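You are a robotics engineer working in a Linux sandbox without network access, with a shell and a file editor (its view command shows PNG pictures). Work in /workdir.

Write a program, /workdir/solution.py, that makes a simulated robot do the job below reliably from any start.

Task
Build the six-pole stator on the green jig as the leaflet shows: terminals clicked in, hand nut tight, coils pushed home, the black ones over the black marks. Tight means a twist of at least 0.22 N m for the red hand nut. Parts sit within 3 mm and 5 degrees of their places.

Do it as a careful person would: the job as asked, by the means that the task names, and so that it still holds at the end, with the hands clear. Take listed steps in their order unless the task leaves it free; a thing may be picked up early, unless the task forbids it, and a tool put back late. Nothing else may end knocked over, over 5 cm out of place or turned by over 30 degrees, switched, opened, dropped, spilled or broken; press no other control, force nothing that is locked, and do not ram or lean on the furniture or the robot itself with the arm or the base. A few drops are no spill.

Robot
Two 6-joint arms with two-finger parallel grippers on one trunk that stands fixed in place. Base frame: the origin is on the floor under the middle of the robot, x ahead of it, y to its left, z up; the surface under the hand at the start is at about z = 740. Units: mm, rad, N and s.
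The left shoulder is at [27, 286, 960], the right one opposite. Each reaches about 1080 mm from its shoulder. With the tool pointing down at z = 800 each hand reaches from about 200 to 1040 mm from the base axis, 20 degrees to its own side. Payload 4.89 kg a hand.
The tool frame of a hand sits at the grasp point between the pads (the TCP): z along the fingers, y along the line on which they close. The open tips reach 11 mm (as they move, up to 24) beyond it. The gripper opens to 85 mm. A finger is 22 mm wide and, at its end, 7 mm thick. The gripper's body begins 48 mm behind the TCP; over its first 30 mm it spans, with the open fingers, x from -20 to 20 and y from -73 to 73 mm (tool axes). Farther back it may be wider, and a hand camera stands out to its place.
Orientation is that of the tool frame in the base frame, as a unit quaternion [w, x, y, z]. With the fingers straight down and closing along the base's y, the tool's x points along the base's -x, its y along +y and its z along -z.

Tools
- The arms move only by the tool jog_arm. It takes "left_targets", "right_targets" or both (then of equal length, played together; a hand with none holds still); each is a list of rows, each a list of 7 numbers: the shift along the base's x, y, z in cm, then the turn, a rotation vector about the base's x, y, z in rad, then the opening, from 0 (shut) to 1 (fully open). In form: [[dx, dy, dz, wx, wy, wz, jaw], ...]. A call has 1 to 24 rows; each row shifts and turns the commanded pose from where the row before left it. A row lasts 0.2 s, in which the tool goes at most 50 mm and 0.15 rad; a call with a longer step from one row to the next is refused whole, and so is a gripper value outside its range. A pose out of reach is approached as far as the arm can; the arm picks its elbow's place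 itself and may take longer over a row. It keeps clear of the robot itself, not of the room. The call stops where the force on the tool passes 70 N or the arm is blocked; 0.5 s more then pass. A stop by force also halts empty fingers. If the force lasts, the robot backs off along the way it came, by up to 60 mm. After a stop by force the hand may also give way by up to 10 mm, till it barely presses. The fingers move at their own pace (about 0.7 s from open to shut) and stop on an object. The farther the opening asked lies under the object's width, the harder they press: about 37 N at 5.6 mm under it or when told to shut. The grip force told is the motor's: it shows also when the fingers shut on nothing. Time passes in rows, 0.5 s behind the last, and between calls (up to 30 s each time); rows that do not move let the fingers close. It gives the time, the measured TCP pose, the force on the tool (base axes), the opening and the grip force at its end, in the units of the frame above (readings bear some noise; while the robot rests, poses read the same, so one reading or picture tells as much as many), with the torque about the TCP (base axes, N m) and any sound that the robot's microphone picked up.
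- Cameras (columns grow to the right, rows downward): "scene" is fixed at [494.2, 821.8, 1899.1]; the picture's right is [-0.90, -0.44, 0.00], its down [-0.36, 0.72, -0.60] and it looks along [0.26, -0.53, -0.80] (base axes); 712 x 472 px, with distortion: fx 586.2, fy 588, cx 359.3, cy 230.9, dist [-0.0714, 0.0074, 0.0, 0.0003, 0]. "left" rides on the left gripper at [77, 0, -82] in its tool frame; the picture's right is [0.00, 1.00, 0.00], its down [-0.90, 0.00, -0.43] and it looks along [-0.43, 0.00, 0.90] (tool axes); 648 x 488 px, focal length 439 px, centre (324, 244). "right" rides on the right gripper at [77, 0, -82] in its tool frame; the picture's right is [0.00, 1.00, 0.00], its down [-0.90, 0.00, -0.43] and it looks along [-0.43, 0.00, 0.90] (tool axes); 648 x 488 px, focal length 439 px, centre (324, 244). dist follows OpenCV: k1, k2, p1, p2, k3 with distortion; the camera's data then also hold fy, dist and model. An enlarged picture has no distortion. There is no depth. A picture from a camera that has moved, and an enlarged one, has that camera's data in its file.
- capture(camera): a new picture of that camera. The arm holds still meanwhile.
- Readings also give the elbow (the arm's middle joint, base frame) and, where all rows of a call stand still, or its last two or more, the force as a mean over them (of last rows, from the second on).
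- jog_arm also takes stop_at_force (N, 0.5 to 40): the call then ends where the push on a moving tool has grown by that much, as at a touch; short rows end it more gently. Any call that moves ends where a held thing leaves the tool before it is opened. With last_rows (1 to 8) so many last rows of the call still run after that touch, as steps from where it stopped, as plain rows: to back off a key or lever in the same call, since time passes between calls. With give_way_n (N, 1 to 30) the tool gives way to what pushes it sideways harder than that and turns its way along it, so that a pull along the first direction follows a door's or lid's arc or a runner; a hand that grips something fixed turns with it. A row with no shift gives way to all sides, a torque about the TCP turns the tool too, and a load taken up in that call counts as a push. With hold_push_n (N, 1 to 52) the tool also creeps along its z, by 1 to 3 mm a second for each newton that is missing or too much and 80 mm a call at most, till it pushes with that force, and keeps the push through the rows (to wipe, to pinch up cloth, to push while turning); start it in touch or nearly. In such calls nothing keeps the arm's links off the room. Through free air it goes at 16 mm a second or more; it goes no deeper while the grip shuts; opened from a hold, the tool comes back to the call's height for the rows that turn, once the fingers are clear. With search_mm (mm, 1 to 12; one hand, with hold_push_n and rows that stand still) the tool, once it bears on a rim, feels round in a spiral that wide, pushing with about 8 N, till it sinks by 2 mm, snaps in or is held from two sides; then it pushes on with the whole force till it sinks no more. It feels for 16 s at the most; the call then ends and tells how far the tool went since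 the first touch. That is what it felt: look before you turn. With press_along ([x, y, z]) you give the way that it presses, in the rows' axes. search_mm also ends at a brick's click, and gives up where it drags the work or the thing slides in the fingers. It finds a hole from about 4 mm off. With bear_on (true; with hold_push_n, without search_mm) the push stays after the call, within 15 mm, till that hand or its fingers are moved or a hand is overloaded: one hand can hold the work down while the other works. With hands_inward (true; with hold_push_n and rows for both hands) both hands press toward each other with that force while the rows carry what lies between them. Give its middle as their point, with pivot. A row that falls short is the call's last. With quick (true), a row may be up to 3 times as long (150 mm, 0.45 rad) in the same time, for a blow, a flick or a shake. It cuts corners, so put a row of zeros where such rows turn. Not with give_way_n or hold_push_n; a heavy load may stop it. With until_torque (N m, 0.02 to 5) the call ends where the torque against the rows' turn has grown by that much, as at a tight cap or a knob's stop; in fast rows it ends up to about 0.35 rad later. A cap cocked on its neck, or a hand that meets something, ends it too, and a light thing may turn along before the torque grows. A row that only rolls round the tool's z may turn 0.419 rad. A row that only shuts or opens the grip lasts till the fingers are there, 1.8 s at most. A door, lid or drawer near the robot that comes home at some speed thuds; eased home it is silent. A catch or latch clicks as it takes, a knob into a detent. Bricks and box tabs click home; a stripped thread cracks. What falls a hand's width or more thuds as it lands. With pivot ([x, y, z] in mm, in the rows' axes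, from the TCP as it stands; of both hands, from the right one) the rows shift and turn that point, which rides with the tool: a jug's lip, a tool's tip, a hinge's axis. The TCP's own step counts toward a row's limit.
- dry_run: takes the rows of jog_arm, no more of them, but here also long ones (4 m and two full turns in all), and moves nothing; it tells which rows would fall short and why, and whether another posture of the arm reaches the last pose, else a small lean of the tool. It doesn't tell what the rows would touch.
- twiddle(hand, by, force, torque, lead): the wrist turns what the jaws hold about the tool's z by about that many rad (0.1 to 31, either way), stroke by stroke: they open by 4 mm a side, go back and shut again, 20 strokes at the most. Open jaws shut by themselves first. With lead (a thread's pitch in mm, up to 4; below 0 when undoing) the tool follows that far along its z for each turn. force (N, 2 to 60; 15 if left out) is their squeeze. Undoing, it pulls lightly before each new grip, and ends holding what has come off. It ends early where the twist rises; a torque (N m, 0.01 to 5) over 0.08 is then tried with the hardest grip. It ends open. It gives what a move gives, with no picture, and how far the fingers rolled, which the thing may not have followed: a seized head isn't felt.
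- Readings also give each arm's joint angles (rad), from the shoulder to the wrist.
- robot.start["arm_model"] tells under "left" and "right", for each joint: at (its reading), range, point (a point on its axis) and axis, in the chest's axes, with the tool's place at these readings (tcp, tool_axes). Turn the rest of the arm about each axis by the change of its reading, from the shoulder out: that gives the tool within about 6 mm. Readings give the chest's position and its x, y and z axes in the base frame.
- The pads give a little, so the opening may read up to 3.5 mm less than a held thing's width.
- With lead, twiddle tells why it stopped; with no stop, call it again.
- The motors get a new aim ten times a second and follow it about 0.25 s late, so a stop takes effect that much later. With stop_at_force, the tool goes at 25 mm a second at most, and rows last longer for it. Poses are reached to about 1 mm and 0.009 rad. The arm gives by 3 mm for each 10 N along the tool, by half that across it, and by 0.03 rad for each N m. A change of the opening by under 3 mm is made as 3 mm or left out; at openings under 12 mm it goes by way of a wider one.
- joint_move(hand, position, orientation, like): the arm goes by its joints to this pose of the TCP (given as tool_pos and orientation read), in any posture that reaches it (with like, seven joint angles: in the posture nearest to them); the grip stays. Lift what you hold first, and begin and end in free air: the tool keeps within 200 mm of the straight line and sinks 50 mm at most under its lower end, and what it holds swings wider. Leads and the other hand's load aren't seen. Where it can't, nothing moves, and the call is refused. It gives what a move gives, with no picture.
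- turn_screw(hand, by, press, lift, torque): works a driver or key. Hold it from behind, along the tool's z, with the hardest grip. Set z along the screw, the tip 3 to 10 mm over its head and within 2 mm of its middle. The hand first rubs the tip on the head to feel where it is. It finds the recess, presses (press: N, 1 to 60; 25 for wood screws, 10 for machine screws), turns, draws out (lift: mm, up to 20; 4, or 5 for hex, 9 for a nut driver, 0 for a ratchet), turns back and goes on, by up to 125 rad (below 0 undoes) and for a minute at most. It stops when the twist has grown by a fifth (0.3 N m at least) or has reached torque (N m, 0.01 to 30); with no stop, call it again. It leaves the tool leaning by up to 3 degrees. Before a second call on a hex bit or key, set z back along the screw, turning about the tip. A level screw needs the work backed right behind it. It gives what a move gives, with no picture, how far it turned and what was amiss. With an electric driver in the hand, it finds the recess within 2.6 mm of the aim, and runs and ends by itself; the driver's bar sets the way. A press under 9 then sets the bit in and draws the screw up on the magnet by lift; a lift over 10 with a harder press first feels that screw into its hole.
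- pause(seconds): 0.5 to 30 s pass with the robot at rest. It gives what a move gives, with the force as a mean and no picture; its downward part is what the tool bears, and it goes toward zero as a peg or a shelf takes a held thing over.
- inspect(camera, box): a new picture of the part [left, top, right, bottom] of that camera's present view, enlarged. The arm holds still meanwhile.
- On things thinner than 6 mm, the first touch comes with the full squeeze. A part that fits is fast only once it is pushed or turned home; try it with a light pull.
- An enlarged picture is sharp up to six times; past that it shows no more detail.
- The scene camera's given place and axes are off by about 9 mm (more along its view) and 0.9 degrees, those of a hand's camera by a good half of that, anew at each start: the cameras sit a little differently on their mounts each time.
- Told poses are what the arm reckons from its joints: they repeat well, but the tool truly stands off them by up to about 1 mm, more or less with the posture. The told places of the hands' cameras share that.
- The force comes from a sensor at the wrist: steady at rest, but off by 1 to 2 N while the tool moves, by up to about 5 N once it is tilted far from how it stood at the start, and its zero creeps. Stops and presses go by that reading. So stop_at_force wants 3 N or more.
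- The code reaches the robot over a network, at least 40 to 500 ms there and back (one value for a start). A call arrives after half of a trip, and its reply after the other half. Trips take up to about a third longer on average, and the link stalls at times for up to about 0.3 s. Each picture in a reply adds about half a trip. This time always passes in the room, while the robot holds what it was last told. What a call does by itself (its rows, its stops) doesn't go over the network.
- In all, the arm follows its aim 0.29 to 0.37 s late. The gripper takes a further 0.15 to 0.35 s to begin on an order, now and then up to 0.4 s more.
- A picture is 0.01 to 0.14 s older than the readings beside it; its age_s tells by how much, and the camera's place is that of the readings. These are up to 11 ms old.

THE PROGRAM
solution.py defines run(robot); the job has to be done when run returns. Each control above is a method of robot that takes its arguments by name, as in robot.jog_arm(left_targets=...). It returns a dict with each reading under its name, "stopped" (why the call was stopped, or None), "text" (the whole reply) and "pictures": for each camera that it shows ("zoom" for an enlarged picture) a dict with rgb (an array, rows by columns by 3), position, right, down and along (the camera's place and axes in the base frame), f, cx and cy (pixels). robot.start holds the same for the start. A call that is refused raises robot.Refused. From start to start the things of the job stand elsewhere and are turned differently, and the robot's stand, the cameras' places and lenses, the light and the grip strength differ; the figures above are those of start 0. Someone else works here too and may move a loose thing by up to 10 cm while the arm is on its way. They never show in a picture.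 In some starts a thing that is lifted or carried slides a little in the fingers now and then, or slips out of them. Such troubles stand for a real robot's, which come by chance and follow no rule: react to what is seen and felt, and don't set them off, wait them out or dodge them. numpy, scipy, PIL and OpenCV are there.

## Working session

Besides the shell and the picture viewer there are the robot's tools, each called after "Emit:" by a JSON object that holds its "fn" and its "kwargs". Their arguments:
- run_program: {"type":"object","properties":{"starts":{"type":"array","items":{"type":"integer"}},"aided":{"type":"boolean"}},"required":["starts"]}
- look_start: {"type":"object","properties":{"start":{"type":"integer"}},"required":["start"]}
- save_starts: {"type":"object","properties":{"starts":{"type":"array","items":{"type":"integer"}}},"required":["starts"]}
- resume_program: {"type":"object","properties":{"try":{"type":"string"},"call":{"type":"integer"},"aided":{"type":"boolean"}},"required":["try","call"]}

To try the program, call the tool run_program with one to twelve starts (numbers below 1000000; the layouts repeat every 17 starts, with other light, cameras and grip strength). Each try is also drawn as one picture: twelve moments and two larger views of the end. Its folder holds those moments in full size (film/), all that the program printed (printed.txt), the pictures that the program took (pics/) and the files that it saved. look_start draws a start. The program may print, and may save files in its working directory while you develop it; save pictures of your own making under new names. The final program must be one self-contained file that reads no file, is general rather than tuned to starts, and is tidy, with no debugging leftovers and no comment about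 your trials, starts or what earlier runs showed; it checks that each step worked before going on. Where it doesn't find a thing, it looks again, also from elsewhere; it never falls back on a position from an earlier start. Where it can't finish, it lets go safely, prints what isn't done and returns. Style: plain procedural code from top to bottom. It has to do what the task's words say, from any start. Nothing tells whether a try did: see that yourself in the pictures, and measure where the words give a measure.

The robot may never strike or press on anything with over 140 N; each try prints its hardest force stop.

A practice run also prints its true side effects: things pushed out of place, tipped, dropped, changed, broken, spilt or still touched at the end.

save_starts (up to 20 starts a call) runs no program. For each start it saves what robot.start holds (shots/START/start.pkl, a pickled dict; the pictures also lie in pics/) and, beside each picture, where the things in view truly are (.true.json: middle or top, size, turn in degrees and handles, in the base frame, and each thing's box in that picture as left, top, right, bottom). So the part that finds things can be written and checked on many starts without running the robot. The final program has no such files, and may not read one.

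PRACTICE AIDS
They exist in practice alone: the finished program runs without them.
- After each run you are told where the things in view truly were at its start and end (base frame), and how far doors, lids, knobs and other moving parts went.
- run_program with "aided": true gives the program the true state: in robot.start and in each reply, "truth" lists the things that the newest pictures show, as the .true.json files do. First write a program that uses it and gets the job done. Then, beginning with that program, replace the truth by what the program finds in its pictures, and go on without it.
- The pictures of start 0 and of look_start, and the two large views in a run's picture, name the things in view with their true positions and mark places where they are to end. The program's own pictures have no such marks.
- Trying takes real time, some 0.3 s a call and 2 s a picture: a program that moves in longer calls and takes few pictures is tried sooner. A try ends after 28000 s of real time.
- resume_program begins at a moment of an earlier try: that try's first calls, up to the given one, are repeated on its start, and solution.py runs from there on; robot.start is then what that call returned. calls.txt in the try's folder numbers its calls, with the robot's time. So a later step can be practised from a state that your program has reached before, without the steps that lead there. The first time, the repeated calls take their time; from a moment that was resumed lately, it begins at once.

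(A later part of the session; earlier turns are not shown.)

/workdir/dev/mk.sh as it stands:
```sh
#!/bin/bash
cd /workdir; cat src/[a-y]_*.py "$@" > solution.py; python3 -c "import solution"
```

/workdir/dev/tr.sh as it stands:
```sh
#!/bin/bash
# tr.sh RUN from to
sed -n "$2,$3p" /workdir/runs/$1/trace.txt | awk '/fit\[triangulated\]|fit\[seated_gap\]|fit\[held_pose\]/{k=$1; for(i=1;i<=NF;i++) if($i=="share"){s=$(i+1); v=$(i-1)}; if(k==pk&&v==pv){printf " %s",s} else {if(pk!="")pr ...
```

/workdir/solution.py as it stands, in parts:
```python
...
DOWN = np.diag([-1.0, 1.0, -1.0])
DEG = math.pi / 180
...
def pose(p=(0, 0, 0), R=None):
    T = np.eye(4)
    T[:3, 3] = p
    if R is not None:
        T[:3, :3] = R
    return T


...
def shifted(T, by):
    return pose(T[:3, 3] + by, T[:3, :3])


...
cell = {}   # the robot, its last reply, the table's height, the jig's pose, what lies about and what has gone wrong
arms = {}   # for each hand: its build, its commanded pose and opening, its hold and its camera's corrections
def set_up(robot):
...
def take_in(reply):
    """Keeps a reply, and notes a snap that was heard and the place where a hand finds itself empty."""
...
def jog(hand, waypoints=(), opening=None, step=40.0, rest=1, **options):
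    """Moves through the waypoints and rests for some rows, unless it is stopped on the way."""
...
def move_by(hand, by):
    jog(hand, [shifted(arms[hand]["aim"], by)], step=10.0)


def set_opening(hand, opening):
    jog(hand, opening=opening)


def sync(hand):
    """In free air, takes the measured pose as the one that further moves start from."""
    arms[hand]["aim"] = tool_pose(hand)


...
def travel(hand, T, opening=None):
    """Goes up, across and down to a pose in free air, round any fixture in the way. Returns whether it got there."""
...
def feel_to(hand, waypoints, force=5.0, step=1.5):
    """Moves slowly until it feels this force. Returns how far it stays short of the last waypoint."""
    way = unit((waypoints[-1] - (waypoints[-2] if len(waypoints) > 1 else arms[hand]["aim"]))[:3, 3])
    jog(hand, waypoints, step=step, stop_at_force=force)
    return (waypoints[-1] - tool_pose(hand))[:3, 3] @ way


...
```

Emit:
{"fn": "run_program", "kwargs": {"starts": [110,111,112,113,114,115,116,117,118,119], "aided": true}}

```text
start 110: the program ran to its end; ended at 2012 s after 696 calls; force stops 0; side effects: none; picture: runs/050_start110/film.png
truly, at the start (base frame, mm): lamination pack middle [740.0, 285.0, 756.0], turned -78.0 degrees; lamination pack middle [770.0, 430.0, 756.0], turned -110.0 degrees; lamination pack middle [890.0, 345.0, 756.0], turned -82.0 degrees; copper rivet middle [756.0, -120.0, 752.0], turned 108.0 degrees; copper rivet middle [860.0, 184.0, 752.0], turned -53.0 degrees; copper rivet middle [965.0, 457.0, 752.0], turned -69.0 degrees; copper coil middle [950.0, -261.0, 754.0], turned -46.0 degrees; copper coil middle [901.0, 91.0, 754.0], turned 143.0 degrees; black coil middle [941.0, 9.0, 754.0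], turned 10.0 degrees; copper coil middle [846.0, -139.0, 754.0], turned -159.0 degrees; copper coil middle [606.0, -117.0, 754.0], turned -54.0 degrees; black coil middle [643.0, -257.0, 754.0], turned 5.0 degrees; terminal plate middle [806.0, -262.0, 757.0], turned -74.0 degrees; clamp collar middle [894.0, -200.0, 750.0], turned 59.0 degrees; brass terminal middle [862.0, 242.0, 744.0], turned -67.0 degrees; brass terminal middle [963.0, -115.0, 744.0], turned 121.0 degrees
truly, at the end (base frame, mm): lamination pack middle [770.0, 99.0, 787.0], turned -90.0 degrees; lamination pack middle [770.0, 99.0, 782.0], turned -90.0 degrees; lamination pack middle [770.0, 100.0, 791.0], turned -90.0 degrees; copper rivet middle [759.0, 81.0, 786.0], turned -6.0 degrees; copper rivet middle [759.0, 118.0, 786.0], turned -119.0 degrees; copper coil middle [803.0, 81.0, 786.0], turned -30.0 degrees; copper coil middle [737.0, 119.0, 786.0], turned 150.0 degrees; black coil middle [770.0, 61.0, 786.0], turned 90.0 degrees; copper coil middle [803.0, 118.0, 786.0], turned -150.0 degrees; copper coil middle [737.0, 81.0, 786.0], turned 30.0 degrees; black coil middle [770.0, 138.0, 786.0], turned -90.0 degrees; terminal plate middle [770.0, 100.0, 797.0], turned -90.0 degrees; clamp collar middle [771.0, 99.0, 810.0], turned 75.0 degrees; brass terminal middle [748.0, 99.0, 804.0], turned 151.0 degrees; red hand nut middle [770.0, 100.0, 830.0], turned -79.0 degrees
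The stator is built.

start 111: the program ran to its end; ended at 1628 s after 599 calls; force stops 0; side effects: none; picture: runs/050_start111/film.png
truly, at the start (base frame, mm): lamination pack middle [590.0, 335.0, 756.0], turned -78.0 degrees; lamination pack middle [620.0, 480.0, 756.0], turned -110.0 degrees; lamination pack middle [740.0, 395.0, 756.0], turned -82.0 degrees; copper rivet middle [510.0, 201.0, 752.0], turned -119.0 degrees; copper rivet middle [608.0, -80.0, 752.0], turned -144.0 degrees; copper rivet middle [813.0, 14.0, 752.0], turned -175.0 degrees; copper coil middle [507.0, -88.0, 754.0], turned 113.0 degrees; copper coil middle [738.0, -166.0, 754.0], turned -93.0 degrees; black coil middle [799.0, -47.0, 754.0], turned 8.0 degrees; copper coil middle [708.0, 292.0, 754.0], turned -70.0 degrees; copper coil middle [717.0, -326.0, 754.0], turned -105.0 degrees; black coil middle [616.0, 18.0, 754.0], turned 33.0 degrees; terminal plate middle [655.0, -210.0, 757.0], turned -75.0 degrees; clamp collar middle [454.0, -159.0, 750.0], turned 56.0 degrees; brass terminal middle [631.0, -39.0, 744.0], turned 83.0 degrees; brass terminal middle [475.0, 125.0, 744.0], turned -170.0 degrees
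truly, at the end (base frame, mm): lamination pack middle [620.0, 150.0, 787.0], turned -90.0 degrees; lamination pack middle [620.0, 150.0, 782.0], turned -90.0 degrees; lamination pack middle [620.0, 150.0, 791.0], turned -90.0 degrees; copper rivet middle [609.0, 168.0, 786.0], turned -127.0 degrees; copper rivet middle [610.0, 132.0, 786.0], turned -117.0 degrees; copper coil middle [653.0, 131.0, 786.0], turned 150.0 degrees; copper coil middle [587.0, 169.0, 786.0], turned -30.0 degrees; black coil middle [620.0, 188.0, 786.0], turned -90.0 degrees; copper coil middle [587.0, 131.0, 786.0], turned 30.0 degrees; copper coil middle [653.0, 169.0, 786.0], turned -150.0 degrees; black coil middle [620.0, 112.0, 786.0], turned -90.0 degrees; terminal plate middle [620.0, 150.0, 797.0], turned -90.0 degrees; clamp collar middle [620.0, 151.0, 810.0], turned 89.0 degrees; brass terminal middle [598.0, 150.0, 804.0], turned 168.0 degrees; brass terminal middle [630.0, 131.0, 804.0], turned 150.0 degrees; red hand nut middle [620.0, 150.0, 830.0], turned -145.0 degrees
The stator is built.

start 112: the program ran to its end; ended at 1829 s after 697 calls; force stops 0; side effects: none; picture: runs/050_start112/film.png
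truly, at the start (base frame, mm): lamination pack middle [790.0, 335.0, 756.0], turned -78.0 degrees; lamination pack middle [820.0, 480.0, 756.0], turned -110.0 degrees; lamination pack middle [940.0, 395.0, 756.0], turned -82.0 degrees; copper rivet middle [709.0, 279.0, 752.0], turned -64.0 degrees; copper rivet middle [899.0, 167.0, 752.0], turned -108.0 degrees; copper rivet middle [860.0, -107.0, 752.0], turned -22.0 degrees; copper coil middle [859.0, 10.0, 754.0], turned -3.0 degrees; copper coil middle [637.0, 168.0, 754.0], turned -111.0 degrees; black coil middle [942.0, -248.0, 754.0], turned -14.0 degrees; copper coil middle [676.0, 51.0, 754.0], turned 43.0 degrees; copper coil middle [699.0, 128.0, 754.0], turned -70.0 degrees; black coil middle [923.0, 77.0, 754.0], turned -26.0 degrees; terminal plate middle [855.0, -210.0, 757.0], turned -75.0 degrees; clamp collar middle [674.0, -92.0, 750.0], turned -105.0 degrees; brass terminal middle [905.0, 252.0, 744.0], turned -161.0 degrees; brass terminal middle [987.0, 55.0, 744.0], turned 83.0 degrees
truly, at the end (base frame, mm): lamination pack middle [820.0, 150.0, 787.0], turned -90.0 degrees; lamination pack middle [820.0, 150.0, 782.0], turned -90.0 degrees; lamination pack middle [820.0, 150.0, 791.0], turned -90.0 degrees; copper rivet middle [841.0, 150.0, 786.0], turned -93.0 degrees; copper rivet middle [809.0, 131.0, 786.0], turned -75.0 degrees; copper rivet middle [809.0, 168.0, 786.0], turned -17.0 degrees; copper coil middle [787.0, 131.0, 786.0], turned 30.0 degrees; copper coil middle [853.0, 169.0, 786.0], turned -150.0 degrees; black coil middle [820.0, 188.0, 786.0], turned -90.0 degrees; copper coil middle [787.0, 169.0, 786.0], turned -30.0 degrees; copper coil middle [853.0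, 131.0, 786.0], turned -30.0 degrees; black coil middle [820.0, 112.0, 786.0], turned -90.0 degrees; terminal plate middle [820.0, 150.0, 797.0], turned -89.0 degrees; clamp collar middle [820.0, 150.0, 810.0], turned -91.0 degrees; brass terminal middle [798.0, 150.0, 804.0], turned 60.0 degrees; brass terminal middle [831.0, 131.0, 804.0], turned 148.0 degrees
The stator is built.

start 113: the program ran to its end; ended at 1811 s after 650 calls; force stops 0; side effects: none; picture: runs/050_start113/film.png
truly, at the start (base frame, mm): lamination pack middle [690.0, 385.0, 756.0], turned -78.0 degrees; lamination pack middle [720.0, 530.0, 756.0], turned -110.0 degrees; lamination pack middle [840.0, 445.0, 756.0], turned -82.0 degrees; copper rivet middle [604.0, 390.0, 752.0], turned -93.0 degrees; copper rivet middle [915.0, 122.0, 752.0], turned -93.0 degrees; copper rivet middle [917.0, 81.0, 752.0], turned 152.0 degrees; copper coil middle [757.0, 71.0, 754.0], turned -173.0 degrees; copper coil middle [886.0, -86.0, 754.0], turned -47.0 degrees; black coil middle [654.0, 21.0, 754.0], turned -101.0 degrees; copper coil middle [589.0, 200.0, 754.0], turned -120.0 degrees; copper coil middle [803.0, 350.0, 754.0], turned -47.0 degrees; black coil middle [639.0, -104.0, 754.0], turned 90.0 degrees; terminal plate middle [755.0, -160.0, 757.0], turned -75.0 degrees; clamp collar middle [768.0, -82.0, 750.0], turned 91.0 degrees; brass terminal middle [721.0, -36.0, 744.0], turned 30.0 degrees; brass terminal middle [818.0, -94.0, 744.0], turned -173.0 degrees
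truly, at the end (base frame, mm): lamination pack middle [720.0, 200.0, 787.0], turned -90.0 degrees; lamination pack middle [720.0, 200.0, 791.0], turned -90.0 degrees; lamination pack middle [720.0, 200.0, 782.0], turned -90.0 degrees; copper rivet middle [709.0, 182.0, 786.0], turned -68.0 degrees; copper rivet middle [709.0, 219.0, 786.0], turned 143.0 degrees; copper coil middle [687.0, 219.0, 786.0], turned 150.0 degrees; copper coil middle [753.0, 181.0, 786.0], turned 150.0 degrees; black coil middle [720.0, 162.0, 786.0], turned -90.0 degrees; copper coil middle [753.0, 219.0, 786.0], turned -150.0 degrees; copper coil middle [687.0, 181.0, 786.0], turned 30.0 degrees; black coil middle [720.0, 238.0, 786.0], turned 90.0 degrees; terminal plate middle [720.0, 200.0, 797.0], turned -90.0 degrees; clamp collar middle [720.0, 200.0, 810.0], turned 117.0 degrees; brass terminal middle [730.0, 219.0, 804.0], turned -150.0 degrees; brass terminal middle [698.0, 200.0, 804.0], turned 164.0 degrees; red hand nut middle [720.0, 200.0, 830.0], turned 39.0 degrees
The right hand has lost or missed a terminal.
The stator is built.

start 114: the program ran to its end; ended at 1935 s after 702 calls; force stops 0; side effects: none; picture: runs/050_start114/film.png
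truly, at the start (base frame, mm): lamination pack middle [740.0, 285.0, 756.0], turned -78.0 degrees; lamination pack middle [770.0, 430.0, 756.0], turned -110.0 degrees; lamination pack middle [890.0, 345.0, 756.0], turned -82.0 degrees; copper rivet middle [870.0, 201.0, 752.0], turned -28.0 degrees; copper rivet middle [852.0, 25.0, 752.0], turned -140.0 degrees; copper rivet middle [625.0, 73.0, 752.0], turned -40.0 degrees; copper coil middle [890.0, -239.0, 754.0], turned -30.0 degrees; copper coil middle [573.0, -21.0, 754.0], turned -65.0 degrees; black coil middle [774.0, -21.0, 754.0], turned -53.0 degrees; copper coil middle [906.0, -315.0, 754.0], turned 19.0 degrees; copper coil middle [827.0, -168.0, 754.0], turned 97.0 degrees; black coil middle [928.0, -174.0, 754.0], turned -94.0 degrees; terminal plate middle [805.0, -260.0, 757.0], turned -75.0 degrees; clamp collar middle [898.0, 38.0, 750.0], turned 51.0 degrees; brass terminal middle [850.0, -56.0, 749.0], turned -86.0 degrees; brass terminal middle [900.0, 104.0, 744.0], turned -83.0 degrees
truly, at the end (base frame, mm): lamination pack middle [770.0, 100.0, 791.0], turned -90.0 degrees; lamination pack middle [770.0, 100.0, 782.0], turned -90.0 degrees; lamination pack middle [770.0, 99.0, 787.0], turned -90.0 degrees; copper rivet middle [759.0, 81.0, 786.0], turned 20.0 degrees; copper rivet middle [791.0, 100.0, 786.0], turned -151.0 degrees; copper rivet middle [759.0, 118.0, 786.0], turned -45.0 degrees; copper coil middle [737.0, 81.0, 786.0], turned 30.0 degrees; copper coil middle [803.0, 119.0, 786.0], turned 30.0 degrees; black coil middle [770.0, 61.0, 786.0], turned -90.0 degrees; copper coil middle [737.0, 119.0, 786.0], turned -30.0 degrees; copper coil middle [803.0, 80.0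, 786.0], turned -30.0 degrees; black coil middle [770.0, 138.0, 786.0], turned 90.0 degrees; terminal plate middle [770.0, 100.0, 797.0], turned -90.0 degrees; clamp collar middle [770.0, 100.0, 810.0], turned 46.0 degrees; brass terminal middle [780.0, 118.0, 804.0], turned -131.0 degrees; brass terminal middle [781.0, 81.0, 804.0], turned 151.0 degrees
The left hand has lost or missed a pack.
The left hand has lost or missed a pack.
The left hand has lost or missed a pack.
The stator is built.

start 115: the program ran to its end; ended at 1792 s after 612 calls; force stops 0; side effects: none; picture: runs/050_start115/film.png
truly, at the start (base frame, mm): lamination pack middle [640.0, 235.0, 756.0], turned -78.0 degrees; lamination pack middle [670.0, 380.0, 756.0], turned -110.0 degrees; lamination pack middle [790.0, 295.0, 756.0], turned -82.0 degrees; copper rivet middle [914.0, 289.0, 752.0], turned -110.0 degrees; copper rivet middle [615.0, -137.0, 752.0], turned 136.0 degrees; copper coil middle [764.0, 149.0, 754.0], turned 10.0 degrees; copper coil middle [555.0, 28.0, 754.0], turned 101.0 degrees; black coil middle [691.0, -102.0, 754.0], turned -133.0 degrees; copper coil middle [423.0, -217.0, 754.0], turned 151.0 degrees; copper coil middle [471.0, 120.0, 754.0], turned 157.0 degrees; black coil middle [823.0, -224.0, 754.0], turned -137.0 degrees; terminal plate middle [705.0, -310.0, 757.0], turned -75.0 degrees; clamp collar middle [792.0, 57.0, 750.0], turned 36.0 degrees; brass terminal middle [527.0, 68.0, 744.0], turned -172.0 degrees; brass terminal middle [835.0, -319.0, 744.0], turned 178.0 degrees; brass terminal middle [499.0, -170.0, 744.0], turned -125.0 degrees
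truly, at the end (base frame, mm): lamination pack middle [670.0, 50.0, 787.0], turned -90.0 degrees; lamination pack middle [670.0, 50.0, 782.0], turned -90.0 degrees; lamination pack middle [670.0, 50.0, 791.0], turned -90.0 degrees; copper rivet middle [659.0, 32.0, 786.0], turned -9.0 degrees; copper rivet middle [659.0, 68.0, 786.0], turned 130.0 degrees; copper coil middle [637.0, 69.0, 786.0], turned -30.0 degrees; copper coil middle [637.0, 31.0, 786.0], turned -150.0 degrees; black coil middle [670.0, 88.0, 786.0], turned 90.0 degrees; copper coil middle [703.0, 31.0, 786.0], turned 150.0 degrees; copper coil middle [704.0, 69.0, 786.0], turned -150.0 degrees; black coil middle [670.0, 12.0, 786.0], turned -90.0 degrees; terminal plate middle [670.0, 50.0, 797.0], turned -89.0 degrees; clamp collar middle [670.0, 50.0, 810.0], turned 45.0 degrees; brass terminal middle [648.0, 50.0, 804.0], turned -79.0 degrees; brass terminal middle [681.0, 31.0, 804.0], turned 150.0 degrees; brass terminal middle [680.0, 69.0, 804.0], turned -153.0 degrees
The stator is built.

start 116: the program ran to its end; ended at 1898 s after 634 calls; force stops 0; side effects: none; picture: runs/050_start116/film.png
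truly, at the start (base frame, mm): lamination pack middle [640.0, 235.0, 756.0], turned -78.0 degrees; lamination pack middle [670.0, 380.0, 756.0], turned -110.0 degrees; lamination pack middle [790.0, 295.0, 756.0], turned -82.0 degrees; copper rivet middle [810.0, 121.0, 757.0], turned -46.0 degrees; copper rivet middle [757.0, 178.0, 752.0], turned -60.0 degrees; copper rivet middle [849.0, -127.0, 752.0], turned 131.0 degrees; copper coil middle [677.0, -227.0, 754.0], turned -140.0 degrees; copper coil middle [615.0, -86.0, 754.0], turned 108.0 degrees; black coil middle [685.0, -106.0, 754.0], turned -159.0 degrees; copper coil middle [545.0, 96.0, 754.0], turned 15.0 degrees; copper coil middle [626.0, -217.0, 754.0], turned 77.0 degrees; black coil middle [595.0, -291.0, 754.0], turned -16.0 degrees; terminal plate middle [705.0, -310.0, 757.0], turned -75.0 degrees; clamp collar middle [574.0, -348.0, 750.0], turned 163.0 degrees; brass terminal middle [604.0, -401.0, 744.0], turned -1.0 degrees; brass terminal middle [635.0, 133.0, 744.0], turned 175.0 degrees
truly, at the end (base frame, mm): lamination pack middle [670.0, 50.0, 791.0], turned -90.0 degrees; lamination pack middle [670.0, 50.0, 782.0], turned -90.0 degrees; lamination pack middle [670.0, 50.0, 787.0], turned -90.0 degrees; copper rivet middle [691.0, 50.0, 786.0], turned -56.0 degrees; copper rivet middle [659.0, 31.0, 786.0], turned -10.0 degrees; copper rivet middle [659.0, 68.0, 786.0], turned 77.0 degrees; copper coil middle [637.0, 31.0, 786.0], turned -150.0 degrees; copper coil middle [704.0, 31.0, 786.0], turned 150.0 degrees; black coil middle [670.0, 11.0, 786.0], turned 90.0 degrees; copper coil middle [637.0, 68.0, 786.0], turned -30.0 degrees; copper coil middle [704.0, 68.0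, 786.0], turned -150.0 degrees; black coil middle [671.0, 88.0, 786.0], turned -90.0 degrees; terminal plate middle [670.0, 50.0, 797.0], turned -90.0 degrees; clamp collar middle [670.0, 49.0, 810.0], turned -164.0 degrees; brass terminal middle [681.0, 31.0, 804.0], turned 153.0 degrees; brass terminal middle [648.0, 50.0, 804.0], turned 164.0 degrees
The stator is built.

start 117: the program ran to its end; ended at 1767 s after 664 calls; force stops 0; side effects: none; picture: runs/050_start117/film.png
truly, at the start (base frame, mm): lamination pack middle [740.0, 335.0, 756.0], turned -78.0 degrees; lamination pack middle [770.0, 480.0, 756.0], turned -110.0 degrees; lamination pack middle [890.0, 395.0, 756.0], turned -82.0 degrees; copper rivet middle [878.0, 182.0, 752.0], turned -126.0 degrees; copper rivet middle [670.0, 163.0, 752.0], turned 136.0 degrees; copper rivet middle [908.0, 141.0, 752.0], turned -95.0 degrees; copper coil middle [744.0, -59.0, 754.0], turned -78.0 degrees; copper coil middle [598.0, -5.0, 754.0], turned -87.0 degrees; black coil middle [687.0, -112.0, 754.0], turned 137.0 degrees; copper coil middle [653.0, 12.0, 754.0], turned 160.0 degrees; copper coil middle [825.0, -284.0, 754.0], turned 96.0 degrees; black coil middle [886.0, -177.0, 754.0], turned 169.0 degrees; terminal plate middle [805.0, -210.0, 757.0], turned -75.0 degrees; clamp collar middle [899.0, 98.0, 750.0], turned -137.0 degrees; brass terminal middle [646.0, 119.0, 744.0], turned -89.0 degrees; brass terminal middle [636.0, 195.0, 744.0], turned -89.0 degrees
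truly, at the end (base frame, mm): lamination pack middle [770.0, 150.0, 787.0], turned -90.0 degrees; lamination pack middle [770.0, 150.0, 782.0], turned -90.0 degrees; lamination pack middle [770.0, 150.0, 791.0], turned -90.0 degrees; copper rivet middle [759.0, 132.0, 786.0], turned -178.0 degrees; copper rivet middle [759.0, 168.0, 786.0], turned -111.0 degrees; copper coil middle [737.0, 131.0, 786.0], turned 30.0 degrees; copper coil middle [803.0, 169.0, 786.0], turned 30.0 degrees; black coil middle [770.0, 112.0, 786.0], turned 90.0 degrees; copper coil middle [803.0, 131.0, 786.0], turned 150.0 degrees; copper coil middle [737.0, 169.0, 786.0], turned 150.0 degrees; black coil middle [770.0, 188.0, 786.0], turned 90.0 degrees; terminal plate middle [770.0, 150.0, 797.0], turned -89.0 degrees; clamp collar middle [770.0, 150.0, 810.0], turned -147.0 degrees; brass terminal middle [781.0, 131.0, 804.0], turned 39.0 degrees; brass terminal middle [748.0, 150.0, 804.0], turned 171.0 degrees; red hand nut middle [770.0, 150.0, 830.0], turned 157.0 degrees
The stator is built.

start 118: the program ran to its end; ended at 2007 s after 645 calls; force stops 0; side effects: none; picture: runs/050_start118/film.png
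truly, at the start (base frame, mm): lamination pack middle [640.0, 235.0, 756.0], turned -78.0 degrees; lamination pack middle [670.0, 380.0, 756.0], turned -110.0 degrees; lamination pack middle [790.0, 295.0, 756.0], turned -82.0 degrees; copper rivet middle [895.0, 358.0, 752.0], turned -24.0 degrees; copper rivet middle [782.0, 449.0, 752.0], turned 179.0 degrees; copper rivet middle [535.0, -41.0, 752.0], turned -70.0 degrees; copper coil middle [550.0, -119.0, 754.0], turned 147.0 degrees; copper coil middle [614.0, -265.0, 754.0], turned -107.0 degrees; black coil middle [550.0, -1.0, 754.0], turned -112.0 degrees; copper coil middle [482.0, -258.0, 754.0], turned -73.0 degrees; copper coil middle [684.0, -158.0, 754.0], turned -177.0 degrees; black coil middle [673.0, -65.0, 754.0], turned 135.0 degrees; terminal plate middle [705.0, -310.0, 757.0], turned -75.0 degrees; clamp collar middle [635.0, -391.0, 750.0], turned 173.0 degrees; brass terminal middle [802.0, -7.0, 744.0], turned -167.0 degrees; brass terminal middle [804.0, 88.0, 749.0], turned -7.0 degrees
truly, at the end (base frame, mm): lamination pack middle [670.0, 50.0, 787.0], turned -90.0 degrees; lamination pack middle [670.0, 50.0, 782.0], turned -90.0 degrees; lamination pack middle [670.0, 50.0, 791.0], turned -90.0 degrees; copper rivet middle [659.0, 68.0, 786.0], turned -37.0 degrees; copper rivet middle [660.0, 32.0, 786.0], turned -14.0 degrees; copper coil middle [703.0, 31.0, 786.0], turned 150.0 degrees; copper coil middle [637.0, 31.0, 786.0], turned 30.0 degrees; black coil middle [670.0, 12.0, 786.0], turned -90.0 degrees; copper coil middle [703.0, 69.0, 786.0], turned 30.0 degrees; copper coil middle [637.0, 69.0, 786.0], turned 150.0 degrees; black coil middle [670.0, 88.0, 786.0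], turned 90.0 degrees; terminal plate middle [670.0, 50.0, 797.0], turned -89.0 degrees; clamp collar middle [670.0, 50.0, 810.0], turned -141.0 degrees; brass terminal middle [648.0, 50.0, 804.0], turned 168.0 degrees; brass terminal middle [680.0, 69.0, 804.0], turned -152.0 degrees; red hand nut middle [670.0, 50.0, 830.0], turned 101.0 degrees
The left hand has lost or missed a pack.
The left hand has lost or missed a pack.
The stator is built.

start 119: the program ran to its end; ended at 2095 s after 706 calls; force stops 0; side effects: none; picture: runs/050_start119/film.png
truly, at the start (base frame, mm): lamination pack middle [790.0, 285.0, 756.0], turned -78.0 degrees; lamination pack middle [820.0, 430.0, 756.0], turned -110.0 degrees; lamination pack middle [940.0, 345.0, 756.0], turned -82.0 degrees; copper rivet middle [923.0, 127.0, 752.0], turned 12.0 degrees; copper rivet middle [985.0, 36.0, 752.0], turned 134.0 degrees; copper rivet middle [732.0, 189.0, 752.0], turned 177.0 degrees; copper coil middle [795.0, -59.0, 754.0], turned -180.0 degrees; copper coil middle [715.0, 68.0, 754.0], turned 167.0 degrees; black coil middle [718.0, -260.0, 754.0], turned -88.0 degrees; copper coil middle [884.0, 235.0, 754.0], turned -149.0 degrees; copper coil middle [807.0, -168.0, 754.0], turned 84.0 degrees; black coil middle [1032.0, -149.0, 754.0], turned 109.0 degrees; terminal plate middle [855.0, -260.0, 757.0], turned -75.0 degrees; clamp collar middle [847.0, -7.0, 750.0], turned 55.0 degrees; brass terminal middle [705.0, -144.0, 744.0], turned -64.0 degrees; brass terminal middle [799.0, -121.0, 744.0], turned 44.0 degrees
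truly, at the end (base frame, mm): lamination pack middle [820.0, 99.0, 787.0], turned -90.0 degrees; lamination pack middle [820.0, 100.0, 782.0], turned -90.0 degrees; lamination pack middle [820.0, 100.0, 791.0], turned -90.0 degrees; copper rivet middle [809.0, 118.0, 786.0], turned -30.0 degrees; copper rivet middle [841.0, 100.0, 786.0], turned 49.0 degrees; copper rivet middle [809.0, 81.0, 786.0], turned -152.0 degrees; copper coil middle [787.0, 118.0, 786.0], turned 150.0 degrees; copper coil middle [853.0, 81.0, 786.0], turned 150.0 degrees; black coil middle [820.0, 138.0, 786.0], turned -90.0 degrees; copper coil middle [787.0, 81.0, 786.0], turned -150.0 degrees; copper coil middle [853.0, 118.0, 786.0], turned 30.0 degrees; black coil middle [819.0, 61.0, 786.0], turned 90.0 degrees; terminal plate middle [820.0, 100.0, 797.0], turned -89.0 degrees; clamp collar middle [819.0, 100.0, 810.0], turned 88.0 degrees; brass terminal middle [798.0, 99.0, 804.0], turned 164.0 degrees; brass terminal middle [830.0, 118.0, 804.0], turned -131.0 degrees
The left hand has lost or missed a pack.
The right hand has lost or missed a terminal.
The stator is built.
```

```bash
cd /workdir; python3 dev/sum.py runs/050_start*/ | grep -v "stops so far" | grep -v "build pl/" | grep -v "seated_gap (1\." | cut -c1-150
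```

```text
== runs/050_start110/ The stator is built.
== runs/050_start111/ The stator is built.
== runs/050_start112/ The stator is built.
== runs/050_start113/ The right hand has lost or missed a terminal. / The stator is built.
 L385 [7:terminal] #255 jog_arm right pos[549.5, -16.5, 822.6] open 0.0 row 8 right: the held thing left the tool
 L387 [7:terminal] < hand_over False cpu0
 L388 [7:terminal] > search terminal [549.21  -7.3  804.33] t=662.2 call=256
== runs/050_start114/ The left hand has lost or missed a pack. / The left hand has lost or missed a pack. / The left hand has lost or missed a pack. /
 L50 [0:pack] #70 jog_arm left pos[770.0, 293.4, 809.8] open 54.4 row 7 left: the held thing left the tool
 L53 [0:pack] < slide_in False cpu0
 L54 [0:pack] > search pack [769.05 294.09 789.82] t=192.8 call=71
 L113 [1:pack] #111 jog_arm left pos[890.0, 344.3, 797.3] open 54.4 row 6 left: the held thing left the tool
 L116 [1:pack] < pick_up False cpu0
 L117 [1:pack] > search pack [889.28 345.23 777.83] t=314.1 call=114
 L160 [2:pack] > search pack t=370.5 call=140
 L178 [2:pack] #153 jog_arm left pos[770.3, 100.5, 899.4] open 54.4 row 11 left: the held thing left the tool
 L181 [2:pack] < slide_in False cpu0
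 L189 [2:pack] < seated_gap None cpu1
 L196 [2:pack] < seated_gap None cpu1
 L203 [2:pack] < seated_gap None cpu0
 L210 [2:pack] < seated_gap None cpu0
 L211 [2:pack] < finish False cpu2
 L212 [2:pack] > search pack [769.7  101.4  879.81] t=439.3 call=165
 L220 [2:pack] < stray_on_work <pack [768.8  92.7 801.4] up[-0.11 -0.15  0.98] s1.00 rise0.00> cpu120
== runs/050_start115/ The stator is built.
 L469 [9:terminal] < pick_up False cpu0
 L470 [9:terminal] > search terminal [527.17  70.08 745.25] t=860.2 call=319
== runs/050_start116/ The stator is built.
 L482 [9:terminal] ! plan <terminal [635.8 131.7 745.6] up[ 1. -0.  0.] s1.00 rise-0.27> rel [-34.  83. -36.] shift pl/0320.pkl
 L508 [9:terminal] < pick_up False cpu0
 L509 [9:terminal] > search terminal [492.6  -13.51 745.63] t=931.8 call=338
== runs/050_start117/ The stator is built.
 L361 [7:terminal] < pick_up False cpu0
 L362 [7:terminal] > search terminal [636.38 195.97 746.01] t=614.3 call=252
== runs/050_start118/ The left hand has lost or missed a pack. / The left hand has lost or missed a pack. / The stator is built.
 L86 [1:pack] #93 jog_arm left pos[640.1, 236.1, 801.5] open 54.5 row 7 left: the held thing left the tool
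 L89 [1:pack] < pick_up False cpu0
 L90 [1:pack] > search pack [639.57 234.42 782.09] t=291.5 call=96
 L113 [1:pack] #111 jog_arm left pos[669.6, 50.3, 874.8] open 54.5 row 7 left: the held thing left the tool
 L116 [1:pack] < slide_in False cpu1
 L124 [1:pack] < seated_gap None cpu0
 L131 [1:pack] < seated_gap None cpu0
 L139 [1:pack] < seated_gap None cpu0
 L146 [1:pack] < seated_gap None cpu0
 L147 [1:pack] < finish False cpu2
 L148 [1:pack] > search pack [669.53  49.01 854.93] t=372.5 call=124
 L156 [1:pack] < stray_on_work <pack [661.3  48.  799.3] up[-0.06  0.27  0.96] s1.00 rise0.00> cpu113
 L349 [5:rivet] < seated_gap (7.26, 0.02) cpu0
== runs/050_start119/ The left hand has lost or missed a pack. / The right hand has lost or missed a terminal. / The stator is built.
 L131 [2:pack] #118 jog_arm left pos[896.1, 253.8, 810.1] open 54.3 row 5 left: the held thing left the tool
 L134 [2:pack] < slide_in False cpu0
 L135 [2:pack] > search pack [896.66 252.91 790.22] t=344.2 call=119
 L389 [7:terminal] #278 jog_arm right pos[689.3, -106.7, 821.5] open 0.0 row 5 right: the held thing left the tool
 L391 [7:terminal] < hand_over False cpu0
 L392 [7:terminal] > search terminal [ 690.85 -103.65  803.09] t=786.5 call=279
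```

```bash
cd /workdir && dev/tr.sh 050_start115 455 482 170; echo ------; dev/tr.sh 050_start116 478 520 170; echo -----; dev/tr.sh 050_start117 350 374 170
```

```text
< do_step True cpu11
> do_step <step terminal [ -0. -21.  15.]> t=821.8 call=305
 > examine <terminal [527.   70.  745.2] up[1. 0. 0.] s0.70 rise0.00> t=835.8 call=311
   fit[triangulated] v124 0.90 0.90 0.90 0.90 0.90
 < examine <terminal [527.2  70.1 745.3] up[ 1.  0. -0.] s1.00 rise-0.01> cpu5
 < best_handover (<right w8.8 o21.8 c0.1 tilt0 tool[516.  69. 766.] G[-20.6   0.   -1.8]>, <None w8.8 oNone c0.0 tilt45 tool[500.  25. 841.] G[ 0.   0.  35.2]>, <left w8.
 > pick_up <terminal [527.2  70.1 745.3] up[ 1.  0. -0.] s1.00 rise-0.01> <right w8.8 o21.8 c0.1 tilt0 tool[516.  69. 766.] G[-20.6   0.   -1.8]> t=846.8 call=316
 < pick_up False cpu0
 > search terminal [527.17  70.08 745.25] t=860.2 call=319
  > examine <terminal [524.  -12.5 750.3] up[-0.  0. -1.] s0.61 rise0.00> t=869.9 call=322
   fit[triangulated] v129 0.91 0.90 0.44 0.42
  < examine <terminal [519.8 -16.6 745.3] up[ 1. -0. -0.] s1.00 rise0.33> cpu5
 < search <terminal [519.8 -16.6 745.3] up[ 1. -0. -0.] s1.00 rise0.33> cpu7
 < best_handover (<right w8.8 o21.8 c0.1 tilt0 tool[509. -18. 766.] G[-20.6   0.   -1.8]>, <None w8.8 oNone c0.0 tilt45 tool[500.  25. 841.] G[ 0.   0.  35.2]>, <left w8.
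 > pick_up <terminal [519.8 -16.6 745.3] up[ 1. -0. -0.] s1.00 rise0.33> <right w8.8 o21.8 c0.1 tilt0 tool[509. -18. 766.] G[-20.6   0.   -1.8]> t=885.8 call=328
------
  < best_move (<left w19.0 o32.0 c0.4 tilt2 tool[636. 140. 768.] G[18.6 14.7  9.5]>, <left w19.0 o32.0 c0.1 tilt2 tool[483.  -7. 768.] G[18.6 14.7  9.5]>) cpu3
 < best_shift (<left w19.0 o32.0 c0.4 tilt2 tool[636. 140. 768.] G[18.6 14.7  9.5]>, <left w19.0 o32.0 c0.1 tilt2 tool[483.  -7. 768.] G[18.6 14.7  9.5]>) cpu3
 ! plan <terminal [635.8 131.7 745.6] up[ 1. -0.  0.] s1.00 rise-0.27> rel [-34.  83. -36.] shift pl/0320.pkl
 > pick_up <terminal [635.8 131.7 745.6] up[ 1. -0.  0.] s1.00 rise-0.27> <left w19.0 o32.0 c0.4 tilt2 tool[636. 140. 768.] G[18.6 14.7  9.5]> t=873.0 call=320
  #323 left {'sf': 5.0} pos[635.8, 142.2, 766.6] F[-0.2, 0.6, -0.4] open 31.6 g0.1  
  #324 left {} pos[635.9, 142.3, 766.6] F[-0.2, 0.7, -0.3] open 18.8 g28.7  
  #325 left {'sf': 15.0} pos[635.6, 142.3, 796.9] F[0.0, 0.6, -1.0] open 18.8 g28.4  
 < pick_up True cpu0
 > set_down <left w19.0 o32.0 c0.1 tilt2 tool[483.  -7. 768.] G[18.6 14.7  9.5]> t=894.8 call=325
   fit[held_pose] v127 0.70 0.94
   held v127 terminal 0.94 slid [ 0.  -0.1 -1.9] [-0.3  0.1 -0.1]
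  < true_grip [17.62 13.05  9.6 ] r[ 87.7 -25.3 -25. ] cpu0
  #328 left {'sf': 4.0} pos[483.2, -6.5, 766.5] F[-0.6, 1.0, -0.1] open 18.8 g28.2 stop=stopped in row 18 (left hand): the force on the tool changed by as much as was ask
  #329 left {} pos[483.2, -6.5, 766.5] F[-0.5, 1.0, -0.1] open 32.0 g0.0  
 < set_down None cpu1
 > examine <terminal [490.1 -11.7 746.4] up[0.5  0.87 0.  ] s1.01 rise0.00> t=908.8 call=330
   fit[triangulated] v130 0.90 0.90 0.91 0.52
 < examine <terminal [492.6 -13.5 745.6] up[1. 0. 0.] s1.00 rise0.59> cpu4
 < best_handover (<right w8.8 o21.8 c0.1 tilt0 tool[487. -23. 766.] G[-20.6   0.   -1.8]>, <None w8.8 oNone c0.0 tilt45 tool[500.  25. 841.] G[ 0.   0.  35.2]>, <left w8.
 > pick_up <terminal [492.6 -13.5 745.6] up[1. 0. 0.] s1.00 rise0.59> <right w8.8 o21.8 c0.1 tilt0 tool[487. -23. 766.] G[-20.6   0.   -1.8]> t=923.8 call=336
 < pick_up False cpu0
 > search terminal [492.6  -13.51 745.63] t=931.8 call=338
  > examine <terminal [468.1  41.5 745.6] up[ 1.  0. -0.] s0.82 rise0.00> t=935.0 call=340
   fit[triangulated] v135 0.94 0.95 0.94 0.94 0.63
  < examine <terminal [468.   41.6 745.6] up[1. 0. 0.] s1.00 rise-0.05> cpu4
 < search <terminal [468.   41.6 745.6] up[1. 0. 0.] s1.00 rise-0.05> cpu6
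-----
   fit[triangulated] v103 0.93 0.93 0.93 0.93 0.51
 < examine <terminal [636.4 196.  746. ] up[ 1. -0. -0.] s1.00 rise0.02> cpu5
 < best_handover (<right w8.8 o21.8 c0.2 tilt0 tool[637. 185. 767.] G[-20.6   0.   -1.8]>, <None w8.8 oNone c0.0 tilt45 tool[601.  25. 841.] G[ 0.   0.  35.2]>, <left w8.
 > pick_up <terminal [636.4 196.  746. ] up[ 1. -0. -0.] s1.00 rise0.02> <right w8.8 o21.8 c0.2 tilt0 tool[637. 185. 767.] G[-20.6   0.   -1.8]> t=601.2 call=249
 < pick_up False cpu0
 > search terminal [636.38 195.97 746.01] t=614.3 call=252
  > examine <terminal [687.6 238.3 746. ] up[ 1. -0.  0.] s0.78 rise0.00> t=623.2 call=255
   fit[triangulated] v108 0.91 0.91 0.91 0.90 0.90
  < examine <terminal [687.8 237.7 746. ] up[ 1. -0.  0.] s1.00 rise-0.17> cpu5
 < search <terminal [687.8 237.7 746. ] up[ 1. -0.  0.] s1.00 rise-0.17> cpu7
```

```bash
cd /workdir && grep -h "twiddle" runs/050_start11[0-3]/trace.txt | cut -c1-520 | head -14; sed -n 1,80p dev/dbg.py
```

```text
   #457 twiddle left {'hand': 'left', 'by': 31, 'lead': 1.25, 'torque': 0.3} pos[769.7, 100.0, 856.9] F[-0.3, 0.1, 0.9] M[-0.01, -0.06, 0.01] open 48.0 g0.0 stop=None fingers rolled: 18.151 | strokes: 7
   #458 twiddle left {'hand': 'left', 'by': 31, 'lead': 1.25, 'torque': 0.3} pos[770.5, 100.5, 854.5] F[-0.1, 0.1, 1.0] M[0.0, -0.02, 0.01] open 48.0 g0.0 stop=None fingers rolled: 15.708 | strokes: 6
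   #459 twiddle left {'hand': 'left', 'by': 31, 'lead': 1.25, 'torque': 0.3} pos[769.7, 100.3, 854.5] F[-0.2, -0.3, 0.1] M[0.05, -0.02, 0.0] open 48.0 g0.1 stop=the twist at the wrist rose to the torque asked for fingers rolled: 3.944 | strokes: 4 | stopped: the twist at the wrist rose to the torque asked for
   #398 twiddle left {'hand': 'left', 'by': 31, 'lead': 1.25, 'torque': 0.3} pos[620.1, 150.3, 861.1] F[0.0, 0.2, 0.4] M[-0.01, 0.0, 0.02] open 48.3 g0.1 stop=None fingers rolled: 17.977 | strokes: 7
   #399 twiddle left {'hand': 'left', 'by': 31, 'lead': 1.25, 'torque': 0.3} pos[620.4, 150.0, 857.5] F[-0.6, 0.2, -0.6] M[-0.01, -0.08, 0.02] open 48.3 g0.0 stop=None fingers rolled: 15.708 | strokes: 6
   #400 twiddle left {'hand': 'left', 'by': 31, 'lead': 1.25, 'torque': 0.3} pos[620.0, 150.3, 856.7] F[-0.2, 0.0, -0.3] M[0.01, -0.04, 0.02] open 48.3 g0.1 stop=the twist at the wrist rose to the torque asked for fingers rolled: 4.433 | strokes: 4 | stopped: the twist at the wrist rose to the torque asked for
   #458 twiddle left {'hand': 'left', 'by': 31, 'lead': 1.25, 'torque': 0.3} pos[820.0, 149.6, 858.2] F[-0.2, 1.1, -0.9] M[-0.17, -0.01, 0.01] open 48.3 g0.1 stop=None fingers rolled: 17.977 | strokes: 7
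   #459 twiddle left {'hand': 'left', 'by': 31, 'lead': 1.25, 'torque': 0.3} pos[819.7, 149.2, 856.3] F[0.6, 1.0, -0.8] M[-0.16, 0.12, 0.01] open 48.3 g0.1 stop=None fingers rolled: 15.708 | strokes: 6
   #460 twiddle left {'hand': 'left', 'by': 31, 'lead': 1.25, 'torque': 0.3} pos[820.1, 149.4, 855.9] F[0.5, 1.2, -0.9] M[-0.19, 0.09, 0.02] open 48.3 g0.1 stop=the twist at the wrist rose to the torque asked for fingers rolled: 4.433 | strokes: 4 | stopped: the twist at the wrist rose to the torque asked for
   #445 twiddle left {'hand': 'left', 'by': 31, 'lead': 1.25, 'torque': 0.3} pos[720.4, 200.1, 859.4] F[0.8, 0.1, -0.2] M[-0.02, 0.11, -0.02] open 48.1 g0.0 stop=None fingers rolled: 17.977 | strokes: 7
   #446 twiddle left {'hand': 'left', 'by': 31, 'lead': 1.25, 'torque': 0.3} pos[720.1, 200.1, 857.3] F[0.0, 0.3, -0.2] M[-0.05, -0.02, -0.02] open 48.1 g0.0 stop=None fingers rolled: 15.708 | strokes: 6
   #447 twiddle left {'hand': 'left', 'by': 31, 'lead': 1.25, 'torque': 0.3} pos[720.0, 200.3, 856.9] F[0.2, 0.5, -0.4] M[-0.11, 0.01, -0.03] open 48.1 g0.0 stop=the twist at the wrist rose to the torque asked for fingers rolled: 4.398 | strokes: 4 | stopped: the twist at the wrist rose to the torque asked for


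# ---- development logging (not part of the final program) ----
import pickle as _pk, time as _tm, sys as _sys, os as _os
from PIL import Image as _Im
np.set_printoptions(precision=2,suppress=True,linewidth=200)
_D=dict(depth=0,n=0,calls=0,log=None,last=None)
def _p(*a):
    if _D['log'] is None: _D['log']=open('trace.txt','w')
    print(' '*_D['depth']+' '.join(str(x) for x in a),file=_D['log'],flush=True)
def _ps(T):
    J=cell['jig'] if cell.get('jig') is not None else np.eye(4)
    return f"{T[:3,3].round(2)} r{(turn_of(T[:3,:3])/DEG).round(1)}"
def _s(x):
    if isinstance(x,np.ndarray) and x.shape==(4,4): return _ps(x)
    if isinstance(x,np.ndarray) and x.size>6: return 'arr'
    if isinstance(x,dict) and 'grip' in x:
        T=x['T']@x['grip']['G']; G=x['grip']['G']
        return f"<{x.get('hand')} w{x['grip']['width']} o{x.get('opening')} c{x.get('cost',0):.1f} tilt{math.degrees(math.acos(min(1,-T[2,2]))):.0f} tool{T[:3,3].round()} G{G[:3,3].round(1)}>"
    if isinstance(x,dict) and 'seat' in x: return f"<step {x['kind']} {x['seat'][:3,3].round()}>"
    if isinstance(x,dict) and 'kind' in x: return f"<{x['kind']} {middle_of(x).round(1)} up{x['T'][2,:3].round(2)} s{x.get('share',0):.2f} rise{x.get('rise',0):.2f}>"
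    if isinstance(x,dict) and 'rgb' in x: return f"view{x.get('id')}"
    if isinstance(x,(tuple,list)): return '('+', '.join(_s(y) for y in x[:4])+')'
    if isinstance(x,dict): return '{}'
    if isinstance(x,float): return f'{x:.2f}'
    return str(x)
def _trace(name,args=True):
    f=globals().get(name)
    if f is None: return
    def g(*a,**k):
        _p(f"> {name}",*([_s(x) for x in a] if args else []),f"t={cell['reply'].get('time_s')} call={_D['calls']}"); _D['depth']+=1; t=_tm.process_time()
        try: r=f(*a,**k)
        finally: _D['depth']-=1
        _p(f"< {name}",_s(r),f"cpu{_tm.process_time()-t:.0f}"); return r
    globals()[name]=g
for _n in _os.environ.get('TR','locate_jig survey examine pick_up true_grip set_down hand_over line_up slide_in seated_gap screw_on twist press_home finish search do_step stray_on_work nudge undo_step square_stack').split(): _trace(_n)
for _n in 'best_move best_handover best_shift best_nudge'.split(): _trace(_n,False)
_look=look
def look(*a,**k):
    v=_look(*a,**k); v['id']=_D['n']; _D['n']+=1; v['call']=_D['calls']; return v
_fit=fit
def fit(views,shape,start,spread,*a,**k):
    T,share=_fit(views,shape,start,spread,*a,**k)
    who=_sys._getframe(1).f_code.co_qualname.split('.')[0]
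    if who in('triangulated','pick_up','held_pose','hand_over','seat_in','seated_gap','keyed') or who.startswith('see_'):
        name=[n for n,s in SHAPES.items() if s is shape]; name=name[0] if name else 'jig' if shape is JIG else 'shape'
        if who!='keyed' and not(who=='triangulated' and len(views)==1):
            _p(f"fit[{who}] {name} v{views[-1].get('id')} share {share:.2f} moved {(T-start)[:3,3].round(2)} {(turn_of(T[:3,:3]@start[:3,:3].T)/DEG).round(1)}")
        cover=k.get('cover',a[1] if len(a)>1 else ())
        for v in views:
            best=v.setdefault('marks',{})
            if share>best.get(name,(-1,))[0]:
                best[name]=(share,project(v,place(T,visible_edges(v,shape,T,cover)[0]))[0])
                im=np.ascontiguousarray(v['rgb']).copy()
                for i,(sh,px) in enumerate(best.values()):
                    for u,w in px: cv2.circle(im,(int(u*16),int(w*16)),10,[(255,0,255),(0,255,255),(0,255,0)][i%3],-1,cv2.LINE_AA,4)
                cv2.putText(im,f"v{v.get('id')} {who} "+' '.join(f'{n} {b[0]:.2f}' for n,b in best.items()),(4,16),0,.55,(255,255,0),2)
                _os.makedirs('ov',exist_ok=True); _Im.fromarray(im).save(f"ov/{v.get('id'):03d}.jpg",quality=85)
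    return T,share
_run=run
def run(robot):
    for name in('jog_arm','twiddle','capture','inspect','pause','joint_move'):
        def w(f=getattr(robot,name),name=name,**k):
            try: r=f(**k)
            except robot.Refused as e: _p('! refused',name,str(e)[:200]); raise
            _D['calls']+=1
            if name in('capture','inspect'): return r
            h='left' if 'left_targets' in k or k.get('hand')=='left' else 'right'
            extra=[l for l in r['text'].split('\n') if not l.startswith(('time_s','left_','right_','chest','left joints','right joints'))]
            opts={a:b for a,b in k.items() if 'targets' not in a}
            if opts or extra or r['stopped'] or (name=='jog_arm' and len(k[h+'_targets'])==1):
                _p(f"#{_D['calls']} {name} {h} {opts} pos{r[h+'_tool_pos']} F{r[h+'_contact_force']} M{r[h+'_wrist_torque']} open {r[h+'_opening']} g{r[h+'_gripper_force']} stop={r['stopped']}",' | '.join(extra))
            return r
        setattr(robot,name,w)
    _do=globals()['do_step']
    def do_step(step):
        _os.makedirs('st',exist_ok=True)
        strip=lambda L:[{k:v for k,v in p.items() if k!='seen'} for p in L]
        _pk.dump(dict(arms=arms,table=cell['table'],jig=cell['jig'],parts=strip(cell['parts']),built=strip(cell['built']),fix=_D.get('fix'),calls=_D['calls']),open(f"st/{len(cell['built']):02d}.pkl",'wb'))
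        if not cell['built']:
```

```bash
cd /workdir && cp solution.py /tmp/dbgbuild.py && tail -2 runs/050_start113/calls.txt runs/050_start112/calls.txt runs/049_start203/calls.txt && grep -n -B8 -A6 "#445 twiddle" runs/050_start113/trace.txt | cut -c1-220
cat > dev/nutcheck.py <<'E'

def run(robot):
    import sys
    set_up(robot)
    start = robot.start
    print(start["left_tool_pos"])
    J = np.array(NUT_AT, float)
    arms["right"]["parked"] = True
    T = pose(J, DOWN)
    travel("left", shifted(T, 40 * Z), 48.0)
    feel_to("left", [T])
    def nut():
        r = robot.capture(camera="left")
        return [(t["middle"] if "middle" in t else t.get("top"), {k: v for k, v in t.items() if "turn" in k}) for t in r.get("truth", []) if "nut" in str(t.get("name", t))]
    print("before", nut())
    # centre on the nut, then grip hard
    set_opening("left", 0.0)
    jog("left", rest=3)
    r = cell["reply"]
    print("grip", r["left_opening"], r["left_contact_force"], r["left_wrist_torque"], nut())
    for k in range(N):
        r = robot.jog_arm(left_targets=[[0, 0, 0, 0, 0, SENSE * STEP, 0.0]] + [[0, 0, 0, 0, 0, 0, 0.0]] * 3)
        print(k, round((k + 1) * STEP / DEG, 2), r["left_wrist_torque"], r["left_contact_force"], nut() if k % 3 == 2 else "")
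    take_in(r); sync("left")
    set_opening("left", 48.0)
    print("after", nut())
    move_by("left", 40 * Z)
E
dev/mk.sh dev/nutcheck.py; cat >> solution.py <<'E'
NUT_AT, N, STEP, SENSE = (720.1, 200.2, 857.0), 24, 0.006, -1
E
```

```text
tail: option used in invalid context -- 2
```

```bash
cd /workdir && for r in 050_start113 050_start112; do tail -n 1 runs/$r/calls.txt; done; grep -n -B8 -A6 "#445 twiddle" runs/050_start113/trace.txt | cut -c1-220; ls dev/nutcheck.py; tail -n 5 solution.py; python3 -c "
import json,glob
f=glob.glob('shots/1000/pics/*scene*.true.json')[0]
d=json.load(open(f)); print(str(d)[:700])"
```

```text
650 1811.2 s jog_arm
697 1829.0 s jog_arm
722-   fit[held_pose] nut v165 share 0.97 moved [ 0.   -0.   -0.02] [ 0. -0. -0.]
723-   held v165 nut 0.97 slid [-0. -0.  0.] [-0. -0.  0.]
724-   fit[seat_in] jig v165 share 1.00 moved [-0.06 -0.15  0.  ] [ 0.  0. -0.]
725-  < line_up [719.28 201.35 854.15] r[ 46.3 173.9   0.2] cpu1
726-  #444 jog_arm left {'stop_at_force': 4.0} pos[719.8, 200.3, 861.7] F[0.5, -1.5, -1.1] M[-0.09, 0.07, -0.04] open 32.0 g37.2 stop=None 
727- < slide_in True cpu1
728- > screw_on <step nut [ 0.  0. 40.]> <left w35.4 o48.4 c0.1 tilt0 tool[720. 201. 866.] G[ 0.   0.  33.2]> t=1131.0 call=444
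729-  > twist left 1 t=1131.0 call=444
730:   #445 twiddle left {'hand': 'left', 'by': 31, 'lead': 1.25, 'torque': 0.3} pos[720.4, 200.1, 859.4] F[0.8, 0.1, -0.2] M[-0.02, 0.11, -0.02] open 48.1 g0.0 stop=None fingers rolled: 17.977 | strokes: 7
731-   #446 twiddle left {'hand': 'left', 'by': 31, 'lead': 1.25, 'torque': 0.3} pos[720.1, 200.1, 857.3] F[0.0, 0.3, -0.2] M[-0.05, -0.02, -0.02] open 48.1 g0.0 stop=None fingers rolled: 15.708 | strokes: 6
732-   #447 twiddle left {'hand': 'left', 'by': 31, 'lead': 1.25, 'torque': 0.3} pos[720.0, 200.3, 856.9] F[0.2, 0.5, -0.4] M[-0.11, 0.01, -0.03] open 48.1 g0.0 stop=the twist at the wrist rose to the torque asked for fi
733-  < twist the twist at the wrist rose to the torque asked for cpu0
734-  > seated_gap left <step nut [ 0.  0. 40.]> t=1307.0 call=447
735-   fit[seat_in] jig v166 share 1.00 moved [ 0.03 -0.12  0.01] [ 0.  0. -0.]
736-   fit[seated_gap] nut v166 share 0.40 moved [ 0.02 -0.05 -0.42] [-0.   0.2  0. ]
dev/nutcheck.py
    take_in(r); sync("left")
    set_opening("left", 48.0)
    print("after", nut())
    move_by("left", 40 * Z)
NUT_AT, N, STEP, SENSE = (720.1, 200.2, 857.0), 24, 0.006, -1
{'time_s': 0.0, 'things': [{'name': 'lamination pack', 'centre': [640.0, 235.0, 756.0], 'size': [106.0, 96.0, 5.0], 'yaw': -78.0, 'tilt': 0, 'foot_top_z': [754.0, 759.0], 'box': [228, 260, 298, 310]}, {'name': 'lamination pack', 'centre': [670.0, 380.0, 756.0], 'size': [106.0, 96.0, 5.0], 'yaw': -110.0, 'tilt': 0, 'foot_top_z': [754.0, 759.0], 'box': [129, 293, 206, 354]}, {'name': 'lamination pack', 'centre': [790.0, 295.0, 756.0], 'size': [106.0, 96.0, 5.0], 'yaw': -82.0, 'tilt': 0, 'foot_top_z': [754.0, 759.0], 'box': [145, 228, 210, 275]}, {'name': 'copper rivet', 'centre': [810.0, 121.0, 757.0], 'size': [9.0, 9.0, 24.0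], 'yaw': -46.0, 'tilt': 0, 'foot_top_z': [745.0, 769.0], 'box': [255
```

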